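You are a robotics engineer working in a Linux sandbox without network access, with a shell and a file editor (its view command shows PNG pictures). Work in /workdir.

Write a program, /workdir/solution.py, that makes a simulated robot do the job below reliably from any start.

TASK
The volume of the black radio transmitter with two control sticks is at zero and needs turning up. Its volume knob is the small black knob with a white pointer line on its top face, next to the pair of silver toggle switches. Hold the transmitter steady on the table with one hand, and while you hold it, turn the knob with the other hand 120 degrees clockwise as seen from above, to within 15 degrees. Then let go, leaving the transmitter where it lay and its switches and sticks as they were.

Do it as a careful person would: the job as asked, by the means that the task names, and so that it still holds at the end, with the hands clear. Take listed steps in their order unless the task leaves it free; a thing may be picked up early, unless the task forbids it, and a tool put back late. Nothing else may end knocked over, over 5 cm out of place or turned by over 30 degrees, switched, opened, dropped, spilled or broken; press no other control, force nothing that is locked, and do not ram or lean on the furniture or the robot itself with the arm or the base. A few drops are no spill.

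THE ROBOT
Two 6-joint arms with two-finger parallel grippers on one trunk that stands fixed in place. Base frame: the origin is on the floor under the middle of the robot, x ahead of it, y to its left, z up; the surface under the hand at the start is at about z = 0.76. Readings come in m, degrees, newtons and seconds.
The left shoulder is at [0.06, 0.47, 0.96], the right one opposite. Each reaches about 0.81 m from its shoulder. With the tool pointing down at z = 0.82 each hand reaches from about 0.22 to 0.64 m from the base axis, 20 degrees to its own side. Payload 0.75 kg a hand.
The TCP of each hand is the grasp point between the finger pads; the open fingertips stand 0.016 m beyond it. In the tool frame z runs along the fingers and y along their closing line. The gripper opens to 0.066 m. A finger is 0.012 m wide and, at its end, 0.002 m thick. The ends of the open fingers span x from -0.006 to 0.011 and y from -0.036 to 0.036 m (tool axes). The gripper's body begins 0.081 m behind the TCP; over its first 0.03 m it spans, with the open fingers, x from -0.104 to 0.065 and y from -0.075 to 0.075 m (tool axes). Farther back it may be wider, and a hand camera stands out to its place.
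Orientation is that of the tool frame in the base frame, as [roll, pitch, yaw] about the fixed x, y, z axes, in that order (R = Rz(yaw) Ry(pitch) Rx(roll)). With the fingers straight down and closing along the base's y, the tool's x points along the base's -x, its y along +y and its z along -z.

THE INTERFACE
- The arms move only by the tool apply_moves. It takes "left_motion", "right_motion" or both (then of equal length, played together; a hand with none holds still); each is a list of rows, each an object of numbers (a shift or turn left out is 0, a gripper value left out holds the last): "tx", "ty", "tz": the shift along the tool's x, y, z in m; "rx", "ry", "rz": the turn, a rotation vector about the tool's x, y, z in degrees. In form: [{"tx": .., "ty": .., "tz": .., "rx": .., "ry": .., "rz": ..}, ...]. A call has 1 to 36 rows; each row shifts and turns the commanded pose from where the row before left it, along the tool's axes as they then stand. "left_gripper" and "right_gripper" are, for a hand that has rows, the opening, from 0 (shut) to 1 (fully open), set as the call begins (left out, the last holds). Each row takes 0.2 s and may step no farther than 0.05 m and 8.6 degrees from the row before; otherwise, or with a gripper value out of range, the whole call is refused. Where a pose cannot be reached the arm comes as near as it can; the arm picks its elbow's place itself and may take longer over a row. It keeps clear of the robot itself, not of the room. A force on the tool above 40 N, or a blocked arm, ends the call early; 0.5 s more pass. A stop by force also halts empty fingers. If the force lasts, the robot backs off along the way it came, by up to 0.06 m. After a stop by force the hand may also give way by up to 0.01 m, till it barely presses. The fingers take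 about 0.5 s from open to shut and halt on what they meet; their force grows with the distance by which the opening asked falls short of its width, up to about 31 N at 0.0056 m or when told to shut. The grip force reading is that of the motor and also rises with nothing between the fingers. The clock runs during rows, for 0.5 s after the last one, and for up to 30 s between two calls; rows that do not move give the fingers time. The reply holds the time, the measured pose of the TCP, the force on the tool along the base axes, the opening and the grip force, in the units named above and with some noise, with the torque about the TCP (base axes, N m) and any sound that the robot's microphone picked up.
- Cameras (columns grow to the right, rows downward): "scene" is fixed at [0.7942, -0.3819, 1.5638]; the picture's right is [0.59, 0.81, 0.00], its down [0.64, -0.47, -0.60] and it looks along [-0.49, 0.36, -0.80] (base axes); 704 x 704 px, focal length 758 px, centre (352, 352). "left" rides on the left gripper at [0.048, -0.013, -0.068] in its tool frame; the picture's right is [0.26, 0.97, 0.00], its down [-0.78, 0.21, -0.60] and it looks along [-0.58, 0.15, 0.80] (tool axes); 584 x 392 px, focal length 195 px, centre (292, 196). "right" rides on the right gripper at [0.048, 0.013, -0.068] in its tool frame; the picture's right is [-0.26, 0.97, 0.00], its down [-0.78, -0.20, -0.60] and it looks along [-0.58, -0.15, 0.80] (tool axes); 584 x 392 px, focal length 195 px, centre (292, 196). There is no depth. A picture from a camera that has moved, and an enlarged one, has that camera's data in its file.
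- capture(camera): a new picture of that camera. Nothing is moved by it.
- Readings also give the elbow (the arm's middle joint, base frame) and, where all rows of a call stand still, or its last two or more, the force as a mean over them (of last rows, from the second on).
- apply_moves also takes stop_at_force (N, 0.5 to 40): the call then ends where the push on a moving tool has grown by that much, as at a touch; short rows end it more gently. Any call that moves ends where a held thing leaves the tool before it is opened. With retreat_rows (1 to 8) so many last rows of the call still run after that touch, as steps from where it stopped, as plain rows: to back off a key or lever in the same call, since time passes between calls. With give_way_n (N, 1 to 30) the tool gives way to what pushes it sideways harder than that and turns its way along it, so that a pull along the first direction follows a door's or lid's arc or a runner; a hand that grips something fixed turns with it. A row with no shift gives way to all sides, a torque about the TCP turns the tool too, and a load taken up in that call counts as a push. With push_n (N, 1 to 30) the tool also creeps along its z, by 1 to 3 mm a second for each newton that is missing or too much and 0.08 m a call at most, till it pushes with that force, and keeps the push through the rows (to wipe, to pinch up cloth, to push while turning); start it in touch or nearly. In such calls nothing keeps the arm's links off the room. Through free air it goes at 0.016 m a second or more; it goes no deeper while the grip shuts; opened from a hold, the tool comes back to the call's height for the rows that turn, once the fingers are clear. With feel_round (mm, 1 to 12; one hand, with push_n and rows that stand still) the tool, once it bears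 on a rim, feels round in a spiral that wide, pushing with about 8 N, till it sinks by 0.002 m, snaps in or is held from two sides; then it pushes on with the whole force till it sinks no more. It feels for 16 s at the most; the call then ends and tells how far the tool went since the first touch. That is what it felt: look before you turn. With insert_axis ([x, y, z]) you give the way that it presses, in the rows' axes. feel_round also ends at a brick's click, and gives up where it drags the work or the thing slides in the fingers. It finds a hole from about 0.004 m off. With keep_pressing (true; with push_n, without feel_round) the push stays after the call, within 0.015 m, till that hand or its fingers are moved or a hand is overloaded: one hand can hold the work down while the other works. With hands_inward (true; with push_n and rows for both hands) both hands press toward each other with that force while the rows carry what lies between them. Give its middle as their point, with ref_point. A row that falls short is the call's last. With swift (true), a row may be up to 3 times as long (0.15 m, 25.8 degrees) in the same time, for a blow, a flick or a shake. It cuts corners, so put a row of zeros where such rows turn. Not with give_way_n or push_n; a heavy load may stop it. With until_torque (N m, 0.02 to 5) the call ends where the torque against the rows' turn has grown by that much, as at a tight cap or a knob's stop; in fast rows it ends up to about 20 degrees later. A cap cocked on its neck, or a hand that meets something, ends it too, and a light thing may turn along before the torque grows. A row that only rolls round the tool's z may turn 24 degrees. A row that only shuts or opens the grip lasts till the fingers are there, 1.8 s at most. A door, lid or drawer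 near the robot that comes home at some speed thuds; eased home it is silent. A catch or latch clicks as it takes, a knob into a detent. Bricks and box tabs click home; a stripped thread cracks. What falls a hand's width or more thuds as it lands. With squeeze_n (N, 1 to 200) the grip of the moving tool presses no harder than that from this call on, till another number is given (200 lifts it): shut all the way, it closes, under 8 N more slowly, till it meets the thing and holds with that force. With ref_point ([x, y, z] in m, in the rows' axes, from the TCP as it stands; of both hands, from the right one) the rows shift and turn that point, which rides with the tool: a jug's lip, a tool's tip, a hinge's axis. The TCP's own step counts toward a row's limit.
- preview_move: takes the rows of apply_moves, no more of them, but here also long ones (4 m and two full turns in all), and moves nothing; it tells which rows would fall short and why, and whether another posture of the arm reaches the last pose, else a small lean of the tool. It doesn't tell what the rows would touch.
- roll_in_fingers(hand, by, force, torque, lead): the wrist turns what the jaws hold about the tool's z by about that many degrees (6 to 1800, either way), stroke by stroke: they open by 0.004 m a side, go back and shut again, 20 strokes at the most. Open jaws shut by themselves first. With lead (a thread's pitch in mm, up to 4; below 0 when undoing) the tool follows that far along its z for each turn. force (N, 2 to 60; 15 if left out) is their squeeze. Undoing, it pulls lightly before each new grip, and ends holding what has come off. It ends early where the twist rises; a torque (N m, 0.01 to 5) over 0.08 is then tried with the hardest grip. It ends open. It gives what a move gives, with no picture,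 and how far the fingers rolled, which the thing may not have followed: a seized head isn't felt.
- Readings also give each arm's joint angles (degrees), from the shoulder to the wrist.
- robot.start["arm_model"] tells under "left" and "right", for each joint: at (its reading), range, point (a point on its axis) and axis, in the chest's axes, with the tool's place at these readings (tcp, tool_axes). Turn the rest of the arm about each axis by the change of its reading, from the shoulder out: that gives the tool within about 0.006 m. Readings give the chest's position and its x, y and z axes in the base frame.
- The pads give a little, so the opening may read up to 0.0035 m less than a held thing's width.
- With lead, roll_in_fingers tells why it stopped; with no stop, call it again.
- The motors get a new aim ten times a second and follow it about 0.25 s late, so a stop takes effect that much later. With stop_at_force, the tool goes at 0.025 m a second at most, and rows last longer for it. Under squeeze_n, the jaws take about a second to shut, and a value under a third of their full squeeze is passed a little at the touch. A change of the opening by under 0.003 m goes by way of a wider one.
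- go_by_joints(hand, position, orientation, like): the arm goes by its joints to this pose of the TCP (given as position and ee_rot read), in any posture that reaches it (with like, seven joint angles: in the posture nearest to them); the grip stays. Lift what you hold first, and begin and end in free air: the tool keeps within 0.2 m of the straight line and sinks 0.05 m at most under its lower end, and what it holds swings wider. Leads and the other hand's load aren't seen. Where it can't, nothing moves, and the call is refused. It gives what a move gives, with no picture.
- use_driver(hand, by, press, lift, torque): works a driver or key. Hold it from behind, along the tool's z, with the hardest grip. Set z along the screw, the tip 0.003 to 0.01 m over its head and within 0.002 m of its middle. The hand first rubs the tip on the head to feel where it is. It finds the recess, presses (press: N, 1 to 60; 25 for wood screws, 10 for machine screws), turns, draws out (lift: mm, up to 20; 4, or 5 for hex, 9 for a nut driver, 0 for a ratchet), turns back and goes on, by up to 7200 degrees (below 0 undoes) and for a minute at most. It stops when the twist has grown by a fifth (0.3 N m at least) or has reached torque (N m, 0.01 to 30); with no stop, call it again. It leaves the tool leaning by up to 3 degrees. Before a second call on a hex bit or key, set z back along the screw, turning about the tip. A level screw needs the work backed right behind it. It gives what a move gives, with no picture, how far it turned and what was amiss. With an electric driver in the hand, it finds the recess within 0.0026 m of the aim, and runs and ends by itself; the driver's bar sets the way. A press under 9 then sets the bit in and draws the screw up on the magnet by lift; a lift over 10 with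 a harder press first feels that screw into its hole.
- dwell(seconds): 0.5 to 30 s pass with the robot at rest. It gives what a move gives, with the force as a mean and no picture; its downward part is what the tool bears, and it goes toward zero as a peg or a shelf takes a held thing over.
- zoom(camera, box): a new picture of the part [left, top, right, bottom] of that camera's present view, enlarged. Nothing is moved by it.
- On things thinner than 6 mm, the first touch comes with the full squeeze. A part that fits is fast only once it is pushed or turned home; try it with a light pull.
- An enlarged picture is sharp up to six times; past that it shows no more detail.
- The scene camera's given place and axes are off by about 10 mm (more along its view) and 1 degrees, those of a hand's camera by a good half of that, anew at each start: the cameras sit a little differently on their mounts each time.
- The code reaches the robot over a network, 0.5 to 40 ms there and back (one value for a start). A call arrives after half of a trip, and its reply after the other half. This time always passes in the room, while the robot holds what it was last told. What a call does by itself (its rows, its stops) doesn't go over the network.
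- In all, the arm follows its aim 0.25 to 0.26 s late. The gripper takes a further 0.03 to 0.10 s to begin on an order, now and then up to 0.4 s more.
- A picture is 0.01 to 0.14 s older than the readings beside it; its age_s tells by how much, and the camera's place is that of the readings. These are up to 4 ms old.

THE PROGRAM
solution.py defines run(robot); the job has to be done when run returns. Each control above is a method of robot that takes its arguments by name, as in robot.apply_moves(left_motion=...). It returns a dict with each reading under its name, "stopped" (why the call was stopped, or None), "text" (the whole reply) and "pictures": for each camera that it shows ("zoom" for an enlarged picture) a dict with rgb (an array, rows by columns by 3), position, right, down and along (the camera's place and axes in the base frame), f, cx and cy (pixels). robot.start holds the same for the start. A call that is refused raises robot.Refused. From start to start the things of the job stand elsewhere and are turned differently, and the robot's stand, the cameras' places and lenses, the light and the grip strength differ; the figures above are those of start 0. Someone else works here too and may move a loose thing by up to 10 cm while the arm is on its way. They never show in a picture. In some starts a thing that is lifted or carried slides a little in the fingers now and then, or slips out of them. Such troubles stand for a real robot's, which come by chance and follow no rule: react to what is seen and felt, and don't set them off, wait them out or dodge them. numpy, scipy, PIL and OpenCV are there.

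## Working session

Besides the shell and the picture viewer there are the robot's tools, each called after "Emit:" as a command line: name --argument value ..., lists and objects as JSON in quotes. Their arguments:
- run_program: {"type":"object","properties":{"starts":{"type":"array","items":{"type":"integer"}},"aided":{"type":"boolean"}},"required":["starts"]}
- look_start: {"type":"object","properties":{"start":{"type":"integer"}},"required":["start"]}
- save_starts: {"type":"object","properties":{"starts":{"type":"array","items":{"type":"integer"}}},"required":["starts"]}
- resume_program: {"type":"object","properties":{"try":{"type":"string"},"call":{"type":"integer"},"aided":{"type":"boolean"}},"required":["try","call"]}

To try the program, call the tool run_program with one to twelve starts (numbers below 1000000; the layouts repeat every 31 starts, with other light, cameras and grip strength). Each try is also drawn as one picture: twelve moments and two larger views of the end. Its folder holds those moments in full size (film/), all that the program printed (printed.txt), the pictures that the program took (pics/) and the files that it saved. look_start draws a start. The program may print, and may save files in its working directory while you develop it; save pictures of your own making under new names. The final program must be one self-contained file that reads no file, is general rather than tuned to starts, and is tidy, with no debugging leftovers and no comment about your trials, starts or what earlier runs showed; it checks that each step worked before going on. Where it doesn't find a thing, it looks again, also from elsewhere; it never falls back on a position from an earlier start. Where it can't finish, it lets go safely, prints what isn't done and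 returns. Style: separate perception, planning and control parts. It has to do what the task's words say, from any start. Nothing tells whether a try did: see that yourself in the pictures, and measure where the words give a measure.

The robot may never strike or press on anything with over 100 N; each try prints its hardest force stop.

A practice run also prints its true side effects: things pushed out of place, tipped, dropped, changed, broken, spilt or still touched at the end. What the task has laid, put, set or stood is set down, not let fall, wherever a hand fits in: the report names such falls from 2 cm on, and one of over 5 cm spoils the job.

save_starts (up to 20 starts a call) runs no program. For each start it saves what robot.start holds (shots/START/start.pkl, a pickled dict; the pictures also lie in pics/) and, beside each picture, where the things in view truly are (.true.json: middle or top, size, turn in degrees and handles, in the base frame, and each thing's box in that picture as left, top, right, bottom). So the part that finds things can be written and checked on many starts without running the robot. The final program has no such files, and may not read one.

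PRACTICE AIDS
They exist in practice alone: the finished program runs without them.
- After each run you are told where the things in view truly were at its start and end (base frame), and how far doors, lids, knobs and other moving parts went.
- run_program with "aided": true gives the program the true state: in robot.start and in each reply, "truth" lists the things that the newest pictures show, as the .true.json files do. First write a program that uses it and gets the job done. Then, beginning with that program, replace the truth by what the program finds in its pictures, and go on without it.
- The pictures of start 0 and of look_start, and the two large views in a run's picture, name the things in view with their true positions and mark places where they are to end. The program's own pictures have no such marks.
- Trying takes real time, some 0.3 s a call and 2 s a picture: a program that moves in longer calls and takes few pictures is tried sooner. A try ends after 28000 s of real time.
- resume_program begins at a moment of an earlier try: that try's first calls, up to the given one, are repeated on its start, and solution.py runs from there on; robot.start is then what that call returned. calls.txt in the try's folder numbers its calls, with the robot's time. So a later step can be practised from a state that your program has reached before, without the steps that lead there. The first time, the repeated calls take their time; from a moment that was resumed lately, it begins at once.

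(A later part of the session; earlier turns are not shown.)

View /workdir/runs/028_start35/film.png

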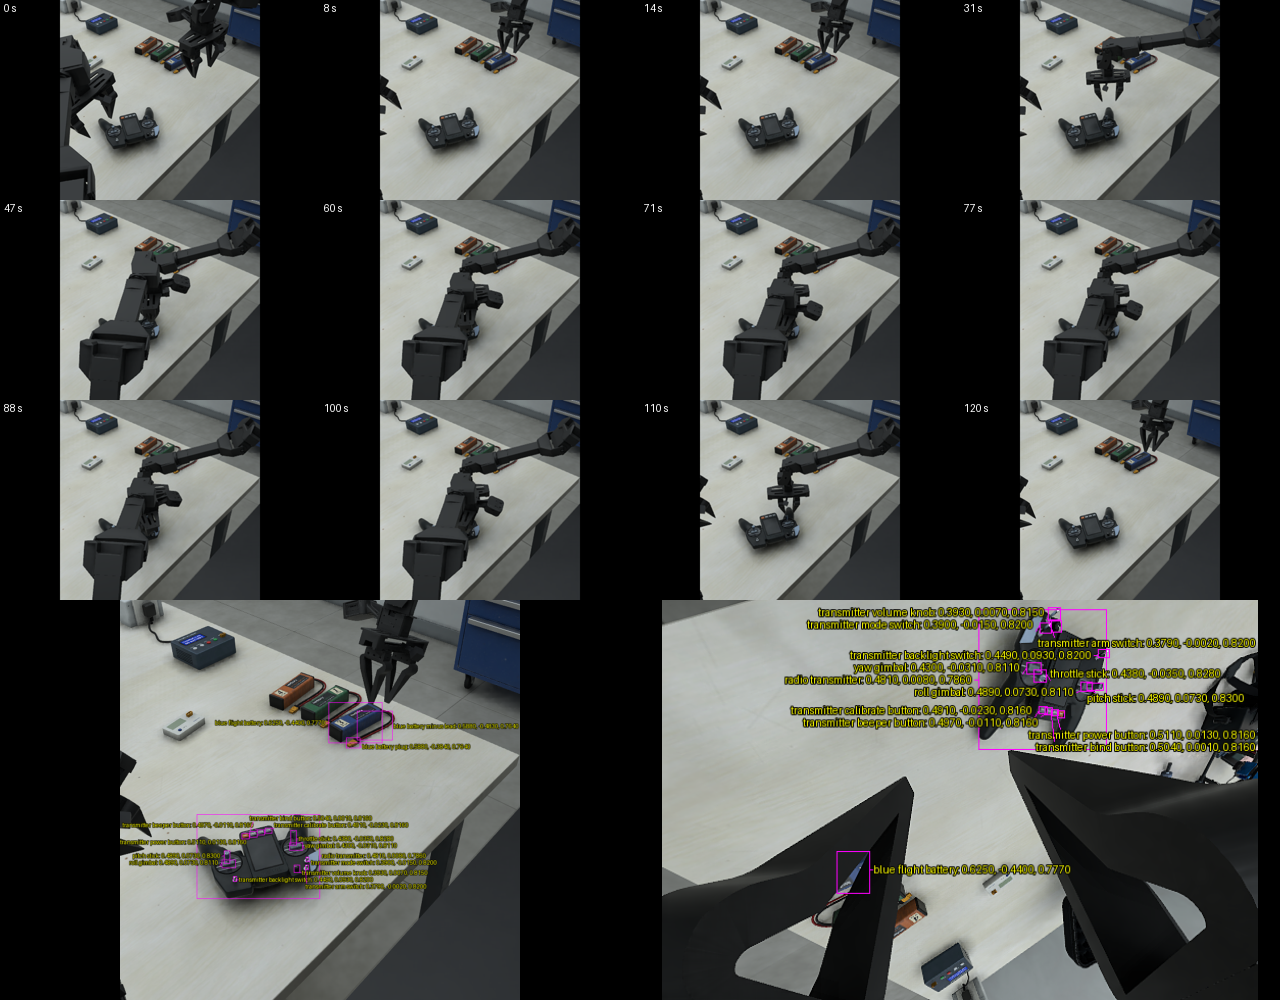

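Emit:
run_program --starts '[93,94,102,139,150,151,99,113,114,140]'

```text
start 93: the program ran to its end; ended at 125 s after 77 calls; force stops 0; side effects: none; picture: runs/029_start93/film.png
truly, at the start (base frame, m): radio transmitter middle [0.554, -0.038, 0.786], turned 70.0 degrees; transmitter volume knob middle [0.467, -0.053, 0.815], turned to 0.0 degrees (shut 0.0, open 240.0); transmitter arm switch middle [0.455, -0.063, 0.82], turned to -22.0 degrees (shut -22.0, open 22.0); transmitter mode switch middle [0.468, -0.075, 0.82], turned to -22.0 degrees (shut -22.0, open 22.0); throttle stick middle [0.519, -0.087, 0.828], turned to -25.0 degrees (shut -25.0, open 25.0); yaw gimbal middle [0.511, -0.084, 0.811], turned to 0.0 degrees (shut 0.0, open 25.0); transmitter backlight switch middle [0.509, 0.041, 0.82], turned to -22.0 degrees (shut -22.0, open 22.0); transmitter calibrate button middle [0.569, -0.067, 0.816], slid to -0.0 (shut 0.0, open 0.001); transmitter beeper button middle [0.573, -0.054, 0.816], slid to -0.0 (shut 0.0, open 0.001); transmitter bind button middle [0.578, -0.041, 0.816], slid to -0.0 (shut 0.0, open 0.001); pitch stick middle [0.551, 0.027, 0.83], turned to 0.0 degrees (shut 0.0, open 25.0); transmitter power button middle [0.583, -0.028, 0.816], slid to -0.0 (shut 0.0, open 0.001); roll gimbal middle [0.551, 0.027, 0.811], turned to -0.0 degrees (shut 0.0, open 25.0)
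truly, at the end (base frame, m): radio transmitter middle [0.553, -0.038, 0.786], turned 70.0 degrees; transmitter volume knob middle [0.466, -0.053, 0.815], turned to 120.9 degrees (shut 0.0, open 240.0); front right motor middle [0.737, 0.277, 0.97], turned to -0.0 degrees (shut 0.0, open 360.0); throttle stick middle [0.518, -0.087, 0.828], turned to -25.0 degrees (shut -25.0, open 25.0); transmitter mode switch middle [0.467, -0.075, 0.82], turned to -22.0 degrees (shut -22.0, open 22.0); yaw gimbal middle [0.509, -0.084, 0.811], turned to 0.0 degrees (shut 0.0, open 25.0); transmitter backlight switch middle [0.508, 0.041, 0.82], turned to -22.0 degrees (shut -22.0, open 22.0); transmitter arm switch middle [0.454, -0.064, 0.82], turned to -22.0 degrees (shut -22.0, open 22.0); pitch stick middle [0.55, 0.027, 0.83], turned to -0.0 degrees (shut 0.0, open 25.0); transmitter calibrate button middle [0.568, -0.067, 0.816], slid to -0.0 (shut 0.0, open 0.001); roll gimbal middle [0.55, 0.027, 0.811], turned to 0.0 degrees (shut 0.0, open 25.0); transmitter beeper button middle [0.572, -0.054, 0.816], slid to -0.0 (shut 0.0, open 0.001); transmitter bind button middle [0.577, -0.041, 0.816], slid to -0.0 (shut 0.0, open 0.001); transmitter power button middle [0.582, -0.028, 0.816], slid to -0.0 (shut 0.0, open 0.001); blue battery plug middle [0.538, -0.534, 0.764], turned -6.0 degrees; second goggles side strap middle [0.648, 0.461, 0.777]
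truly, parts that move: transmitter volume knob turns from 0 (shut) to 240 (open) degrees: 0 at the start, 0 to 120.9 on the way, 120.9 at the end; transmitter arm switch turns from -22 (shut) to 22 (open) degrees: -22 at the start, -22 to -22 on the way, -22 at the end; transmitter mode switch turns from -22 (shut) to 22 (open) degrees: -22 at the start, -22 to -22 on the way, -22 at the end; throttle stick turns from -25 (shut) to 25 (open) degrees: -25 at the start, -25 to -25 on the way, -25 at the end; yaw gimbal turns from 0 (shut) to 25 (open) degrees: 0 at the start, 0 to 0 on the way, 0 at the end; transmitter backlight switch turns from -22 (shut) to 22 (open) degrees: -22 at the start, -22 to -22 on the way, -22 at the end; transmitter calibrate button slides from 0 (shut) to 1 (open) mm: -0 at the start, -0 to -0 on the way, -0 at the end; transmitter beeper button slides from 0 (shut) to 1 (open) mm: -0 at the start, -0 to -0 on the way, -0 at the end
Done: the knob is turned 119 degrees clockwise and the hands are clear.

start 94: the program ran to its end; ended at 116 s after 73 calls; force stops 0; side effects: none; picture: runs/029_start94/film.png
truly, at the start (base frame, m): radio transmitter middle [0.336, 0.206, 0.786], turned -164.0 degrees; transmitter volume knob middle [0.4, 0.144, 0.815], turned to 0.0 degrees (shut 0.0, open 240.0); transmitter backlight switch middle [0.3, 0.122, 0.82], turned to -22.0 degrees (shut -22.0, open 22.0); transmitter calibrate button middle [0.351, 0.234, 0.816], slid to -0.0 (shut 0.0, open 0.001); transmitter beeper button middle [0.338, 0.23, 0.816], slid to -0.0 (shut 0.0, open 0.001); transmitter bind button middle [0.325, 0.227, 0.816], slid to -0.0 (shut 0.0, open 0.001); throttle stick middle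 [0.397, 0.206, 0.828], turned to -25.0 degrees (shut -25.0, open 25.0); transmitter power button middle [0.311, 0.223, 0.816], slid to -0.0 (shut 0.0, open 0.001); pitch stick middle [0.285, 0.165, 0.83], turned to 0.0 degrees (shut 0.0, open 25.0); roll gimbal middle [0.285, 0.165, 0.811], turned to -0.0 degrees (shut 0.0, open 25.0); yaw gimbal middle [0.399, 0.197, 0.811], turned to 0.0 degrees (shut 0.0, open 25.0); transmitter arm switch middle [0.416, 0.141, 0.82], turned to -22.0 degrees (shut -22.0, open 22.0); transmitter mode switch middle [0.417, 0.158, 0.82], turned to -22.0 degrees (shut -22.0, open 22.0)
truly, at the end (base frame, m): radio transmitter middle [0.338, 0.207, 0.786], turned -165.0 degrees; transmitter volume knob middle [0.4, 0.144, 0.815], turned to 118.1 degrees (shut 0.0, open 240.0); transmitter backlight switch middle [0.3, 0.124, 0.82], turned to -22.0 degrees (shut -22.0, open 22.0); transmitter calibrate button middle [0.353, 0.235, 0.816], slid to -0.0 (shut 0.0, open 0.001); pitch stick middle [0.286, 0.167, 0.83], turned to 0.0 degrees (shut 0.0, open 25.0); transmitter beeper button middle [0.34, 0.232, 0.816], slid to -0.0 (shut 0.0, open 0.001); transmitter bind button middle [0.326, 0.228, 0.816], slid to -0.0 (shut 0.0, open 0.001); transmitter power button middle [0.313, 0.224, 0.816], slid to -0.0 (shut 0.0, open 0.001); transmitter arm switch middle [0.416, 0.141, 0.82], turned to -22.0 degrees (shut -22.0, open 22.0); roll gimbal middle [0.286, 0.167, 0.811], turned to 0.0 degrees (shut 0.0, open 25.0); transmitter mode switch middle [0.418, 0.158, 0.82], turned to -22.0 degrees (shut -22.0, open 22.0); throttle stick middle [0.398, 0.207, 0.828], turned to -25.0 degrees (shut -25.0, open 25.0); yaw gimbal middle [0.401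, 0.198, 0.811], turned to 0.0 degrees (shut 0.0, open 25.0)
truly, parts that move: transmitter volume knob turns from 0 (shut) to 240 (open) degrees: 0 at the start, 0 to 118.1 on the way, 118.1 at the end; transmitter backlight switch turns from -22 (shut) to 22 (open) degrees: -22 at the start, -22 to -22 on the way, -22 at the end; transmitter calibrate button slides from 0 (shut) to 1 (open) mm: -0 at the start, -0 to -0 on the way, -0 at the end; transmitter beeper button slides from 0 (shut) to 1 (open) mm: -0 at the start, -0 to -0 on the way, -0 at the end; transmitter bind button slides from 0 (shut) to 1 (open) mm: -0 at the start, -0 to -0 on the way, -0 at the end; throttle stick turns from -25 (shut) to 25 (open) degrees: -25 at the start, -25 to -25 on the way, -25 at the end; transmitter power button slides from 0 (shut) to 1 (open) mm: -0 at the start, -0 to -0 on the way, -0 at the end; pitch stick turns from 0 (shut) to 25 (open) degrees: 0 at the start, 0 to 0 on the way, 0 at the end
Done: the knob is turned 117 degrees clockwise and the hands are clear.

start 102: the program ran to its end; ended at 126 s after 89 calls; force stops 0; side effects: none; picture: runs/029_start102/film.png
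truly, at the start (base frame, m): radio transmitter middle [0.451, 0.179, 0.786], turned 148.0 degrees; transmitter volume knob middle [0.448, 0.091, 0.815], turned to 0.0 degrees (shut 0.0, open 240.0); pitch stick middle [0.387, 0.19, 0.83], turned to 0.0 degrees (shut 0.0, open 25.0); transmitter arm switch middle [0.456, 0.077, 0.82], turned to -22.0 degrees (shut -22.0, open 22.0); transmitter backlight switch middle [0.365, 0.151, 0.82], turned to -22.0 degrees (shut -22.0, open 22.0); roll gimbal middle [0.387, 0.19, 0.811], turned to -0.0 degrees (shut 0.0, open 25.0); transmitter power button middle [0.448, 0.209, 0.816], slid to -0.0 (shut 0.0, open 0.001); transmitter mode switch middle [0.47, 0.087, 0.82], turned to -22.0 degrees (shut -22.0, open 22.0); transmitter bind button middle [0.459, 0.202, 0.816], slid to -0.0 (shut 0.0, open 0.001); transmitter beeper button middle [0.471, 0.195, 0.816], slid to -0.0 (shut 0.0, open 0.001); transmitter calibrate button middle [0.483, 0.187, 0.816], slid to -0.0 (shut 0.0, open 0.001); throttle stick middle [0.492, 0.135, 0.828], turned to -25.0 degrees (shut -25.0, open 25.0); yaw gimbal middle [0.487, 0.127, 0.811], turned to 0.0 degrees (shut 0.0, open 25.0)
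truly, at the end (base frame, m): radio transmitter middle [0.451, 0.178, 0.786], turned 146.0 degrees; transmitter volume knob middle [0.445, 0.09, 0.815], turned to 119.3 degrees (shut 0.0, open 240.0); transmitter arm switch middle [0.453, 0.076, 0.82], turned to -22.0 degrees (shut -22.0, open 22.0); transmitter mode switch middle [0.467, 0.085, 0.82], turned to -22.0 degrees (shut -22.0, open 22.0); throttle stick middle [0.49, 0.132, 0.828], turned to -25.0 degrees (shut -25.0, open 25.0); yaw gimbal middle [0.485, 0.125, 0.811], turned to 0.0 degrees (shut 0.0, open 25.0); transmitter backlight switch middle [0.363, 0.152, 0.82], turned to -22.0 degrees (shut -22.0, open 22.0); transmitter power button middle [0.448, 0.208, 0.816], slid to -0.0 (shut 0.0, open 0.001); pitch stick middle [0.386, 0.19, 0.83], turned to 0.0 degrees (shut 0.0, open 25.0); transmitter bind button middle [0.459, 0.201, 0.816], slid to -0.0 (shut 0.0, open 0.001); roll gimbal middle [0.386, 0.19, 0.811], turned to -0.0 degrees (shut 0.0, open 25.0); transmitter beeper button middle [0.471, 0.193, 0.816], slid to -0.0 (shut 0.0, open 0.001); transmitter calibrate button middle [0.482, 0.185, 0.816], slid to -0.0 (shut 0.0, open 0.001)
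truly, parts that move: transmitter volume knob turns from 0 (shut) to 240 (open) degrees: 0 at the start, 0 to 119.3 on the way, 119.3 at the end; pitch stick turns from 0 (shut) to 25 (open) degrees: 0 at the start, 0 to 0 on the way, 0 at the end; transmitter arm switch turns from -22 (shut) to 22 (open) degrees: -22 at the start, -22 to -22 on the way, -22 at the end; transmitter backlight switch turns from -22 (shut) to 22 (open) degrees: -22 at the start, -22 to -22 on the way, -22 at the end; roll gimbal turns from 0 (shut) to 25 (open) degrees: -0 at the start, -0 to -0 on the way, -0 at the end; transmitter power button slides from 0 (shut) to 1 (open) mm: -0 at the start, -0 to -0 on the way, -0 at the end; transmitter mode switch turns from -22 (shut) to 22 (open) degrees: -22 at the start, -22 to -22 on the way, -22 at the end; transmitter bind button slides from 0 (shut) to 1 (open) mm: -0 at the start, -0 to -0 on the way, -0 at the end
Done: the knob is turned 120 degrees clockwise and the hands are clear.

start 139: the program ran to its end; ended at 111 s after 74 calls; force stops 0; side effects: none; picture: runs/029_start139/film.png
truly, at the start (base frame, m): radio transmitter middle [0.438, 0.207, 0.786], turned 73.0 degrees; transmitter volume knob middle [0.351, 0.188, 0.815], turned to 0.0 degrees (shut 0.0, open 240.0); transmitter mode switch middle [0.353, 0.165, 0.82], turned to -22.0 degrees (shut -22.0, open 22.0); transmitter arm switch middle [0.34, 0.176, 0.82], turned to -22.0 degrees (shut -22.0, open 22.0); throttle stick middle [0.405, 0.156, 0.828], turned to -25.0 degrees (shut -25.0, open 25.0); yaw gimbal middle [0.396, 0.159, 0.811], turned to 0.0 degrees (shut 0.0, open 25.0); transmitter backlight switch middle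 [0.388, 0.284, 0.82], turned to -22.0 degrees (shut -22.0, open 22.0); pitch stick middle [0.431, 0.272, 0.83], turned to 0.0 degrees (shut 0.0, open 25.0); transmitter calibrate button middle [0.453, 0.179, 0.816], slid to -0.0 (shut 0.0, open 0.001); transmitter beeper button middle [0.457, 0.192, 0.816], slid to -0.0 (shut 0.0, open 0.001); roll gimbal middle [0.431, 0.272, 0.811], turned to -0.0 degrees (shut 0.0, open 25.0); transmitter bind button middle [0.461, 0.205, 0.816], slid to -0.0 (shut 0.0, open 0.001); transmitter power button middle [0.466, 0.219, 0.816], slid to -0.0 (shut 0.0, open 0.001); front right motor middle [0.255, 0.788, 0.97], turned to -0.0 degrees (shut 0.0, open 360.0)
truly, at the end (base frame, m): radio transmitter middle [0.438, 0.207, 0.786], turned 73.0 degrees; transmitter volume knob middle [0.352, 0.187, 0.815], turned to 121.2 degrees (shut 0.0, open 240.0); throttle stick middle [0.406, 0.156, 0.828], turned to -25.0 degrees (shut -25.0, open 25.0); pitch stick middle [0.431, 0.272, 0.83], turned to -0.0 degrees (shut 0.0, open 25.0); yaw gimbal middle [0.397, 0.159, 0.811], turned to -0.0 degrees (shut 0.0, open 25.0); transmitter mode switch middle [0.354, 0.165, 0.82], turned to -22.0 degrees (shut -22.0, open 22.0); roll gimbal middle [0.431, 0.272, 0.811], turned to -0.0 degrees (shut 0.0, open 25.0); transmitter arm switch middle [0.34, 0.176, 0.82], turned to -22.0 degrees (shut -22.0, open 22.0); transmitter calibrate button middle [0.454, 0.179, 0.816], slid to -0.0 (shut 0.0, open 0.001); transmitter beeper button middle [0.458, 0.192, 0.816], slid to -0.0 (shut 0.0, open 0.001); transmitter bind button middle [0.462, 0.206, 0.816], slid to -0.0 (shut 0.0, open 0.001); transmitter power button middle [0.466, 0.219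, 0.816], slid to -0.0 (shut 0.0, open 0.001); front right motor middle [0.255, 0.788, 0.97], turned to -0.0 degrees (shut 0.0, open 360.0); monitor power button middle [0.414, 0.73, 0.785], slid to -0.0 (shut 0.0, open 0.001); field monitor middle [0.461, 0.806, 0.822], turned -77.0 degrees; blue battery minus lead middle [0.757, 0.004, 0.764]
truly, parts that move: transmitter volume knob turns from 0 (shut) to 240 (open) degrees: 0 at the start, 0 to 121.2 on the way, 121.2 at the end; transmitter mode switch turns from -22 (shut) to 22 (open) degrees: -22 at the start, -22 to -22 on the way, -22 at the end; transmitter arm switch turns from -22 (shut) to 22 (open) degrees: -22 at the start, -22 to -22 on the way, -22 at the end; throttle stick turns from -25 (shut) to 25 (open) degrees: -25 at the start, -25 to -25 on the way, -25 at the end; yaw gimbal turns from 0 (shut) to 25 (open) degrees: 0 at the start, 0 to 0 on the way, -0 at the end; transmitter backlight switch turns from -22 (shut) to 22 (open) degrees: -22 at the start, -22 to -22 on the way, -22 at the end; pitch stick turns from 0 (shut) to 25 (open) degrees: 0 at the start, 0 to 0 on the way, -0 at the end; transmitter calibrate button slides from 0 (shut) to 1 (open) mm: -0 at the start, -0 to -0 on the way, -0 at the end
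Done: the knob is turned 119 degrees clockwise and the hands are clear.

start 150: the program ran to its end; ended at 112 s after 74 calls; force stops 0; side effects: none; picture: runs/029_start150/film.png
truly, at the start (base frame, m): radio transmitter middle [0.467, 0.215, 0.786], turned 69.0 degrees; transmitter volume knob middle [0.38, 0.202, 0.815], turned to 0.0 degrees (shut 0.0, open 240.0); blue battery plug middle [0.538, -0.434, 0.764], turned -6.0 degrees; blue battery plus lead middle [0.535, -0.539, 0.764]; blue battery minus lead middle [0.538, -0.533, 0.764]; blue flight battery middle [0.575, -0.49, 0.777], turned -96.0 degrees; green battery plug middle [0.635, -0.452, 0.764], turned 2.0 degrees; transmitter backlight switch middle [0.423, 0.295, 0.82], turned to -22.0 degrees (shut -22.0, open 22.0); transmitter arm switch middle [0.367, 0.191, 0.82], turned to -22.0 degrees (shut -22.0, open 22.0); transmitter mode switch middle [0.38, 0.179, 0.82], turned to -22.0 degrees (shut -22.0, open 22.0); pitch stick middle [0.466, 0.28, 0.83], turned to 0.0 degrees (shut 0.0, open 25.0); green battery plus lead middle [0.648, -0.556, 0.764]; green battery minus lead middle [0.65, -0.55, 0.764]; green flight battery middle [0.68, -0.502, 0.777], turned -88.0 degrees; throttle stick middle [0.431, 0.166, 0.828], turned to -25.0 degrees (shut -25.0, open 25.0); roll gimbal middle [0.466, 0.28, 0.811], turned to -0.0 degrees (shut 0.0, open 25.0)
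truly, at the end (base frame, m): radio transmitter middle [0.468, 0.215, 0.786], turned 70.0 degrees; transmitter volume knob middle [0.381, 0.201, 0.815], turned to 120.3 degrees (shut 0.0, open 240.0); throttle stick middle [0.433, 0.167, 0.828], turned to -25.0 degrees (shut -25.0, open 25.0); transmitter backlight switch middle [0.423, 0.295, 0.82], turned to -22.0 degrees (shut -22.0, open 22.0); pitch stick middle [0.465, 0.281, 0.83], turned to -0.0 degrees (shut 0.0, open 25.0); yaw gimbal middle [0.424, 0.17, 0.811], turned to -0.0 degrees (shut 0.0, open 25.0); transmitter mode switch middle [0.382, 0.178, 0.82], turned to -22.0 degrees (shut -22.0, open 22.0); roll gimbal middle [0.465, 0.281, 0.811], turned to -0.0 degrees (shut 0.0, open 25.0); transmitter arm switch middle [0.369, 0.19, 0.82], turned to -22.0 degrees (shut -22.0, open 22.0); transmitter calibrate button middle [0.482, 0.186, 0.816], slid to -0.0 (shut 0.0, open 0.001); transmitter beeper button middle [0.487, 0.199, 0.816], slid to -0.0 (shut 0.0, open 0.001); transmitter bind button middle [0.492, 0.212, 0.816], slid to -0.0 (shut 0.0, open 0.001); transmitter power button middle [0.497, 0.225, 0.816], slid to -0.0 (shut 0.0, open 0.001); front right motor middle [0.737, 0.377, 0.97], turned to -0.0 degrees (shut 0.0, open 360.0); camera power button middle [0.731, 0.573, 0.906], slid to -0.0 (shut 0.0, open 0.001); camera record button middle [0.709, 0.627, 0.906], slid to -0.0 (shut 0.0, open 0.001)
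truly, parts that move: transmitter volume knob turns from 0 (shut) to 240 (open) degrees: 0 at the start, 0 to 120.3 on the way, 120.3 at the end; transmitter backlight switch turns from -22 (shut) to 22 (open) degrees: -22 at the start, -22 to -22 on the way, -22 at the end; transmitter arm switch turns from -22 (shut) to 22 (open) degrees: -22 at the start, -22 to -22 on the way, -22 at the end; transmitter mode switch turns from -22 (shut) to 22 (open) degrees: -22 at the start, -22 to -22 on the way, -22 at the end; pitch stick turns from 0 (shut) to 25 (open) degrees: 0 at the start, 0 to 0 on the way, -0 at the end; throttle stick turns from -25 (shut) to 25 (open) degrees: -25 at the start, -25 to -25 on the way, -25 at the end; roll gimbal turns from 0 (shut) to 25 (open) degrees: -0 at the start, -0 to -0 on the way, -0 at the end; transmitter power button slides from 0 (shut) to 1 (open) mm: -0 at the start, -0 to -0 on the way, -0 at the end
Done: the knob is turned 120 degrees clockwise and the hands are clear.

start 151: the program ran to its end; ended at 192 s after 121 calls; force stops 0; side effects: none; picture: runs/029_start151/film.png
truly, at the start (base frame, m): radio transmitter middle [0.586, -0.028, 0.786], turned 92.0 degrees; transmitter volume knob middle [0.511, -0.075, 0.815], turned to 0.0 degrees (shut 0.0, open 240.0); transmitter arm switch middle [0.504, -0.09, 0.82], turned to -22.0 degrees (shut -22.0, open 22.0); transmitter mode switch middle [0.521, -0.095, 0.82], turned to -22.0 degrees (shut -22.0, open 22.0); throttle stick middle [0.572, -0.087, 0.828], turned to -25.0 degrees (shut -25.0, open 25.0); yaw gimbal middle [0.563, -0.087, 0.811], turned to 0.0 degrees (shut 0.0, open 25.0); transmitter backlight switch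 middle [0.514, 0.028, 0.82], turned to -22.0 degrees (shut -22.0, open 22.0); transmitter calibrate button middle [0.611, -0.049, 0.816], slid to -0.0 (shut 0.0, open 0.001); transmitter beeper button middle [0.61, -0.036, 0.816], slid to -0.0 (shut 0.0, open 0.001); transmitter bind button middle [0.609, -0.022, 0.816], slid to -0.0 (shut 0.0, open 0.001); pitch stick middle [0.559, 0.031, 0.83], turned to 0.0 degrees (shut 0.0, open 25.0); transmitter power button middle [0.609, -0.008, 0.816], slid to -0.0 (shut 0.0, open 0.001); blue battery plug middle [0.538, -0.534, 0.764], turned -6.0 degrees; roll gimbal middle [0.559, 0.031, 0.811], turned to -0.0 degrees (shut 0.0, open 25.0); blue flight battery middle [0.575, -0.59, 0.777], turned -96.0 degrees
truly, at the end (base frame, m): radio transmitter middle [0.588, -0.028, 0.786], turned 94.0 degrees; transmitter volume knob middle [0.515, -0.077, 0.815], turned to 123.3 degrees (shut 0.0, open 240.0); front right motor middle [0.737, 0.277, 0.97], turned to -0.0 degrees (shut 0.0, open 360.0); pitch stick middle [0.558, 0.03, 0.83], turned to -0.0 degrees (shut 0.0, open 25.0); transmitter mode switch middle [0.525, -0.098, 0.82], turned to -22.0 degrees (shut -22.0, open 22.0); transmitter backlight switch middle [0.513, 0.025, 0.82], turned to -22.0 degrees (shut -22.0, open 22.0); transmitter arm switch middle [0.508, -0.092, 0.82], turned to -22.0 degrees (shut -22.0, open 22.0); throttle stick middle [0.576, -0.087, 0.828], turned to -25.0 degrees (shut -25.0, open 25.0); roll gimbal middle [0.558, 0.03, 0.811], turned to 0.0 degrees (shut 0.0, open 25.0); yaw gimbal middle [0.567, -0.088, 0.811], turned to 0.0 degrees (shut 0.0, open 25.0); transmitter power button middle [0.61, -0.007, 0.816], slid to -0.0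 (shut 0.0, open 0.001); transmitter bind button middle [0.611, -0.021, 0.816], slid to -0.0 (shut 0.0, open 0.001); transmitter calibrate button middle [0.613, -0.048, 0.816], slid to -0.0 (shut 0.0, open 0.001); transmitter beeper button middle [0.612, -0.035, 0.816], slid to -0.0 (shut 0.0, open 0.001); camera power button middle [0.731, 0.473, 0.906], slid to -0.0 (shut 0.0, open 0.001); blue battery plug middle [0.538, -0.534, 0.764], turned -6.0 degrees
truly, parts that move: transmitter volume knob turns from 0 (shut) to 240 (open) degrees: 0 at the start, 0 to 123.3 on the way, 123.3 at the end; transmitter arm switch turns from -22 (shut) to 22 (open) degrees: -22 at the start, -22 to -22 on the way, -22 at the end; transmitter mode switch turns from -22 (shut) to 22 (open) degrees: -22 at the start, -22 to -22 on the way, -22 at the end; throttle stick turns from -25 (shut) to 25 (open) degrees: -25 at the start, -25 to -25 on the way, -25 at the end; yaw gimbal turns from 0 (shut) to 25 (open) degrees: 0 at the start, 0 to 0 on the way, 0 at the end; transmitter backlight switch turns from -22 (shut) to 22 (open) degrees: -22 at the start, -22 to -22 on the way, -22 at the end; transmitter calibrate button slides from 0 (shut) to 1 (open) mm: -0 at the start, -0 to -0 on the way, -0 at the end; transmitter beeper button slides from 0 (shut) to 1 (open) mm: -0 at the start, -0 to -0 on the way, -0 at the end
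Breaking off: a move was held up (stopped in row 4 (right hand): the held thing left the tool; the commanded pose is now the measured one).
Done: the knob is turned 124 degrees clockwise and the hands are clear.

start 99: the program ran to its end; ended at 137 s after 96 calls; force stops 0; side effects: none; picture: runs/029_start99/film.png
truly, at the start (base frame, m): radio transmitter middle [0.549, 0.001, 0.786], turned 80.0 degrees; transmitter volume knob middle [0.465, -0.029, 0.815], turned to 0.0 degrees (shut 0.0, open 240.0); transmitter arm switch middle [0.456, -0.042, 0.82], turned to -22.0 degrees (shut -22.0, open 22.0); transmitter mode switch middle [0.47, -0.051, 0.82], turned to -22.0 degrees (shut -22.0, open 22.0); transmitter backlight switch middle [0.49, 0.07, 0.82], turned to -22.0 degrees (shut -22.0, open 22.0); throttle stick middle [0.523, -0.054, 0.828], turned to -25.0 degrees (shut -25.0, open 25.0); pitch stick middle [0.534, 0.064, 0.83], turned to 0.0 degrees (shut 0.0, open 25.0); yaw gimbal middle [0.514, -0.052, 0.811], turned to 0.0 degrees (shut 0.0, open 25.0); roll gimbal middle [0.534, 0.064, 0.811], turned to -0.0 degrees (shut 0.0, open 25.0); transmitter calibrate button middle [0.568, -0.025, 0.816], slid to -0.0 (shut 0.0, open 0.001); transmitter power button middle [0.575, 0.015, 0.816], slid to -0.0 (shut 0.0, open 0.001); transmitter beeper button middle [0.57, -0.012, 0.816], slid to -0.0 (shut 0.0, open 0.001); transmitter bind button middle [0.573, 0.002, 0.816], slid to -0.0 (shut 0.0, open 0.001)
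truly, at the end (base frame, m): radio transmitter middle [0.548, 0.002, 0.786], turned 82.0 degrees; transmitter volume knob middle [0.466, -0.032, 0.815], turned to 119.9 degrees (shut 0.0, open 240.0); transmitter backlight switch middle [0.486, 0.069, 0.82], turned to -22.0 degrees (shut -22.0, open 22.0); pitch stick middle [0.53, 0.065, 0.83], turned to -0.0 degrees (shut 0.0, open 25.0); roll gimbal middle [0.53, 0.065, 0.811], turned to 0.0 degrees (shut 0.0, open 25.0); throttle stick middle [0.524, -0.054, 0.828], turned to -25.0 degrees (shut -25.0, open 25.0); transmitter mode switch middle [0.471, -0.054, 0.82], turned to -22.0 degrees (shut -22.0, open 22.0); transmitter arm switch middle [0.456, -0.045, 0.82], turned to -22.0 degrees (shut -22.0, open 22.0); blue battery plug middle [0.588, -0.284, 0.764], turned -6.0 degrees; yaw gimbal middle [0.515, -0.053, 0.811], turned to 0.0 degrees (shut 0.0, open 25.0); blue flight battery middle [0.625, -0.34, 0.777], turned -96.0 degrees; blue battery minus lead middle [0.588, -0.383, 0.764]; blue battery plus lead middle [0.585, -0.389, 0.764]; transmitter power button middle [0.573, 0.018, 0.816], slid to -0.0 (shut 0.0, open 0.001); transmitter calibrate button middle [0.568, -0.023, 0.816], slid to -0.0 (shut 0.0, open 0.001); transmitter bind button middle [0.571, 0.004, 0.816], slid to -0.0 (shut 0.0, open 0.001)
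truly, parts that move: transmitter volume knob turns from 0 (shut) to 240 (open) degrees: 0 at the start, 0 to 119.9 on the way, 119.9 at the end; transmitter arm switch turns from -22 (shut) to 22 (open) degrees: -22 at the start, -22 to -22 on the way, -22 at the end; transmitter mode switch turns from -22 (shut) to 22 (open) degrees: -22 at the start, -22 to -22 on the way, -22 at the end; transmitter backlight switch turns from -22 (shut) to 22 (open) degrees: -22 at the start, -22 to -22 on the way, -22 at the end; throttle stick turns from -25 (shut) to 25 (open) degrees: -25 at the start, -25 to -25 on the way, -25 at the end; pitch stick turns from 0 (shut) to 25 (open) degrees: 0 at the start, 0 to 0 on the way, -0 at the end; yaw gimbal turns from 0 (shut) to 25 (open) degrees: 0 at the start, 0 to 0 on the way, 0 at the end; roll gimbal turns from 0 (shut) to 25 (open) degrees: -0 at the start, -0 to -0 on the way, 0 at the end
Done: the knob is turned 119 degrees clockwise and the hands are clear.

start 113: the program ran to its end; ended at 125 s after 80 calls; force stops 0; side effects: none; picture: runs/029_start113/film.png
truly, at the start (base frame, m): radio transmitter middle [0.435, 0.026, 0.786], turned 84.0 degrees; transmitter volume knob middle [0.354, -0.009, 0.815], turned to 0.0 degrees (shut 0.0, open 240.0); transmitter mode switch middle [0.36, -0.031, 0.82], turned to -22.0 degrees (shut -22.0, open 22.0); transmitter arm switch middle [0.345, -0.023, 0.82], turned to -22.0 degrees (shut -22.0, open 22.0); throttle stick middle [0.413, -0.03, 0.828], turned to -25.0 degrees (shut -25.0, open 25.0); yaw gimbal middle [0.404, -0.029, 0.811], turned to 0.0 degrees (shut 0.0, open 25.0); transmitter backlight switch middle [0.371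, 0.092, 0.82], turned to -22.0 degrees (shut -22.0, open 22.0); transmitter calibrate button middle [0.456, 0.002, 0.816], slid to -0.0 (shut 0.0, open 0.001); pitch stick middle [0.416, 0.089, 0.83], turned to 0.0 degrees (shut 0.0, open 25.0); transmitter beeper button middle [0.457, 0.015, 0.816], slid to -0.0 (shut 0.0, open 0.001); roll gimbal middle [0.416, 0.089, 0.811], turned to -0.0 degrees (shut 0.0, open 25.0); transmitter bind button middle [0.459, 0.029, 0.816], slid to -0.0 (shut 0.0, open 0.001); transmitter power button middle [0.46, 0.043, 0.816], slid to -0.0 (shut 0.0, open 0.001); blue battery plug middle [0.538, -0.334, 0.764], turned -6.0 degrees; blue flight battery middle [0.575, -0.39, 0.777], turned -96.0 degrees
truly, at the end (base frame, m): radio transmitter middle [0.435, 0.026, 0.786], turned 85.0 degrees; transmitter volume knob middle [0.354, -0.011, 0.815], turned to 118.2 degrees (shut 0.0, open 240.0); throttle stick middle [0.413, -0.031, 0.828], turned to -25.0 degrees (shut -25.0, open 25.0); pitch stick middle [0.415, 0.088, 0.83], turned to -0.0 degrees (shut 0.0, open 25.0); transmitter mode switch middle [0.361, -0.033, 0.82], turned to -22.0 degrees (shut -22.0, open 22.0); transmitter backlight switch middle [0.37, 0.09, 0.82], turned to -22.0 degrees (shut -22.0, open 22.0); yaw gimbal middle [0.404, -0.03, 0.811], turned to 0.0 degrees (shut 0.0, open 25.0); transmitter arm switch middle [0.345, -0.025, 0.82], turned to -22.0 degrees (shut -22.0, open 22.0); roll gimbal middle [0.415, 0.088, 0.811], turned to 0.0 degrees (shut 0.0, open 25.0); transmitter calibrate button middle [0.456, 0.001, 0.816], slid to -0.0 (shut 0.0, open 0.001); transmitter beeper button middle [0.457, 0.015, 0.816], slid to -0.0 (shut 0.0, open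 0.001); blue battery plug middle [0.538, -0.334, 0.764], turned -6.0 degrees; transmitter power button middle [0.46, 0.043, 0.816], slid to -0.0 (shut 0.0, open 0.001); transmitter bind button middle [0.459, 0.029, 0.816], slid to -0.0 (shut 0.0, open 0.001); blue flight battery middle [0.575, -0.39, 0.777], turned -96.0 degrees; blue battery minus lead middle [0.538, -0.433, 0.764]
truly, parts that move: transmitter volume knob turns from 0 (shut) to 240 (open) degrees: 0 at the start, 0 to 118.2 on the way, 118.2 at the end; transmitter mode switch turns from -22 (shut) to 22 (open) degrees: -22 at the start, -22 to -22 on the way, -22 at the end; transmitter arm switch turns from -22 (shut) to 22 (open) degrees: -22 at the start, -22 to -22 on the way, -22 at the end; throttle stick turns from -25 (shut) to 25 (open) degrees: -25 at the start, -25 to -25 on the way, -25 at the end; yaw gimbal turns from 0 (shut) to 25 (open) degrees: 0 at the start, 0 to 0 on the way, 0 at the end; transmitter backlight switch turns from -22 (shut) to 22 (open) degrees: -22 at the start, -22 to -22 on the way, -22 at the end; transmitter calibrate button slides from 0 (shut) to 1 (open) mm: -0 at the start, -0 to -0 on the way, -0 at the end; pitch stick turns from 0 (shut) to 25 (open) degrees: 0 at the start, 0 to 0 on the way, -0 at the end
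Done: the knob is turned 119 degrees clockwise and the hands are clear.

start 114: the program ran to its end; ended at 119 s after 78 calls; force stops 0; side effects: none; picture: runs/029_start114/film.png
truly, at the start (base frame, m): radio transmitter middle [0.541, 0.024, 0.786], turned 70.0 degrees; transmitter volume knob middle [0.453, 0.009, 0.815], turned to 0.0 degrees (shut 0.0, open 240.0); transmitter backlight switch middle [0.494, 0.103, 0.82], turned to -22.0 degrees (shut -22.0, open 22.0); pitch stick middle [0.537, 0.09, 0.83], turned to 0.0 degrees (shut 0.0, open 25.0); roll gimbal middle [0.537, 0.09, 0.811], turned to -0.0 degrees (shut 0.0, open 25.0); transmitter arm switch middle [0.441, -0.002, 0.82], turned to -22.0 degrees (shut -22.0, open 22.0); transmitter mode switch middle [0.454, -0.013, 0.82], turned to -22.0 degrees (shut -22.0, open 22.0); transmitter power button middle [0.569, 0.034, 0.816], slid to -0.0 (shut 0.0, open 0.001); throttle stick middle [0.505, -0.025, 0.828], turned to -25.0 degrees (shut -25.0, open 25.0); transmitter bind button middle [0.564, 0.021, 0.816], slid to -0.0 (shut 0.0, open 0.001); yaw gimbal middle [0.497, -0.022, 0.811], turned to 0.0 degrees (shut 0.0, open 25.0); transmitter beeper button middle [0.56, 0.008, 0.816], slid to -0.0 (shut 0.0, open 0.001); transmitter calibrate button middle [0.555, -0.005, 0.816], slid to -0.0 (shut 0.0, open 0.001)
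truly, at the end (base frame, m): radio transmitter middle [0.54, 0.023, 0.786], turned 69.0 degrees; transmitter volume knob middle [0.452, 0.01, 0.815], turned to 121.2 degrees (shut 0.0, open 240.0); transmitter backlight switch middle [0.496, 0.103, 0.82], turned to -22.0 degrees (shut -22.0, open 22.0); pitch stick middle [0.538, 0.088, 0.83], turned to -0.0 degrees (shut 0.0, open 25.0); roll gimbal middle [0.538, 0.088, 0.811], turned to -0.0 degrees (shut 0.0, open 25.0); throttle stick middle [0.504, -0.025, 0.828], turned to -25.0 degrees (shut -25.0, open 25.0); transmitter mode switch middle [0.453, -0.013, 0.82], turned to -22.0 degrees (shut -22.0, open 22.0); yaw gimbal middle [0.495, -0.022, 0.811], turned to -0.0 degrees (shut 0.0, open 25.0); transmitter arm switch middle [0.44, -0.001, 0.82], turned to -22.0 degrees (shut -22.0, open 22.0); transmitter calibrate button middle [0.553, -0.006, 0.816], slid to -0.0 (shut 0.0, open 0.001); transmitter power button middle [0.568, 0.032, 0.816], slid to -0.0 (shut 0.0, open 0.001); transmitter bind button middle [0.563, 0.019, 0.816], slid to -0.0 (shut 0.0, open 0.001); transmitter beeper button middle [0.558, 0.006, 0.816], slid to -0.0 (shut 0.0, open 0.001); blue battery plug middle [0.738, -0.334, 0.764], turned -6.0 degrees; blue battery minus lead middle [0.738, -0.433, 0.764]; blue battery plus lead middle [0.735, -0.439, 0.764]
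truly, parts that move: transmitter volume knob turns from 0 (shut) to 240 (open) degrees: 0 at the start, 0 to 121.3 on the way, 121.2 at the end; transmitter backlight switch turns from -22 (shut) to 22 (open) degrees: -22 at the start, -22 to -22 on the way, -22 at the end; pitch stick turns from 0 (shut) to 25 (open) degrees: 0 at the start, 0 to 0 on the way, -0 at the end; roll gimbal turns from 0 (shut) to 25 (open) degrees: -0 at the start, -0 to -0 on the way, -0 at the end; transmitter arm switch turns from -22 (shut) to 22 (open) degrees: -22 at the start, -22 to -22 on the way, -22 at the end; transmitter mode switch turns from -22 (shut) to 22 (open) degrees: -22 at the start, -22 to -22 on the way, -22 at the end; transmitter power button slides from 0 (shut) to 1 (open) mm: -0 at the start, -0 to -0 on the way, -0 at the end; throttle stick turns from -25 (shut) to 25 (open) degrees: -25 at the start, -25 to -25 on the way, -25 at the end
Done: the knob is turned 122 degrees clockwise and the hands are clear.

start 140: the program ran to its end; ended at 132 s after 86 calls; force stops 0; side effects: none; picture: runs/029_start140/film.png
truly, at the start (base frame, m): radio transmitter middle [0.586, -0.022, 0.786], turned 34.0 degrees; transmitter volume knob middle [0.507, 0.017, 0.815], turned to 0.0 degrees (shut 0.0, open 240.0); transmitter mode switch middle [0.494, -0.002, 0.82], turned to -22.0 degrees (shut -22.0, open 22.0); throttle stick middle [0.529, -0.041, 0.828], turned to -25.0 degrees (shut -25.0, open 25.0); transmitter arm switch middle [0.491, 0.016, 0.82], turned to -22.0 degrees (shut -22.0, open 22.0); yaw gimbal middle [0.524, -0.033, 0.811], turned to 0.0 degrees (shut 0.0, open 25.0); transmitter calibrate button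 middle [0.581, -0.053, 0.816], slid to -0.0 (shut 0.0, open 0.001); transmitter beeper button middle [0.592, -0.046, 0.816], slid to -0.0 (shut 0.0, open 0.001); transmitter bind button middle [0.604, -0.038, 0.816], slid to -0.0 (shut 0.0, open 0.001); transmitter power button middle [0.615, -0.03, 0.816], slid to -0.0 (shut 0.0, open 0.001); pitch stick middle [0.622, 0.033, 0.83], turned to 0.0 degrees (shut 0.0, open 25.0); transmitter backlight switch middle [0.595, 0.069, 0.82], turned to -22.0 degrees (shut -22.0, open 22.0); roll gimbal middle [0.622, 0.033, 0.811], turned to -0.0 degrees (shut 0.0, open 25.0)
truly, at the end (base frame, m): radio transmitter middle [0.585, -0.022, 0.786], turned 34.0 degrees; transmitter volume knob middle [0.505, 0.018, 0.815], turned to 122.8 degrees (shut 0.0, open 240.0); transmitter backlight switch middle [0.594, 0.069, 0.82], turned to -22.0 degrees (shut -22.0, open 22.0); front right motor middle [0.787, 0.227, 0.97], turned to -0.0 degrees (shut 0.0, open 360.0); pitch stick middle [0.621, 0.033, 0.83], turned to -0.0 degrees (shut 0.0, open 25.0); transmitter arm switch middle [0.489, 0.016, 0.82], turned to -22.0 degrees (shut -22.0, open 22.0); throttle stick middle [0.527, -0.041, 0.828], turned to -25.0 degrees (shut -25.0, open 25.0); transmitter calibrate button middle [0.579, -0.054, 0.816], slid to -0.0 (shut 0.0, open 0.001); roll gimbal middle [0.621, 0.033, 0.811], turned to -0.0 degrees (shut 0.0, open 25.0); transmitter mode switch middle [0.493, -0.001, 0.82], turned to -22.0 degrees (shut -22.0, open 22.0); transmitter beeper button middle [0.59, -0.046, 0.816], slid to -0.0 (shut 0.0, open 0.001); yaw gimbal middle [0.522, -0.033, 0.811], turned to -0.0 degrees (shut 0.0, open 25.0); transmitter bind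 button middle [0.602, -0.038, 0.816], slid to -0.0 (shut 0.0, open 0.001); transmitter power button middle [0.613, -0.031, 0.816], slid to -0.0 (shut 0.0, open 0.001); camera power button middle [0.781, 0.423, 0.906], slid to -0.0 (shut 0.0, open 0.001); second goggles side strap middle [0.697, 0.411, 0.777]
truly, parts that move: transmitter volume knob turns from 0 (shut) to 240 (open) degrees: 0 at the start, 0 to 122.8 on the way, 122.8 at the end; transmitter mode switch turns from -22 (shut) to 22 (open) degrees: -22 at the start, -22 to -22 on the way, -22 at the end; throttle stick turns from -25 (shut) to 25 (open) degrees: -25 at the start, -25 to -25 on the way, -25 at the end; transmitter arm switch turns from -22 (shut) to 22 (open) degrees: -22 at the start, -22 to -22 on the way, -22 at the end; yaw gimbal turns from 0 (shut) to 25 (open) degrees: 0 at the start, 0 to 0 on the way, -0 at the end; transmitter calibrate button slides from 0 (shut) to 1 (open) mm: -0 at the start, -0 to -0 on the way, -0 at the end; transmitter beeper button slides from 0 (shut) to 1 (open) mm: -0 at the start, -0 to -0 on the way, -0 at the end; transmitter bind button slides from 0 (shut) to 1 (open) mm: -0 at the start, -0 to -0 on the way, -0 at the end
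Done: the knob is turned 122 degrees clockwise and the hands are clear.
```

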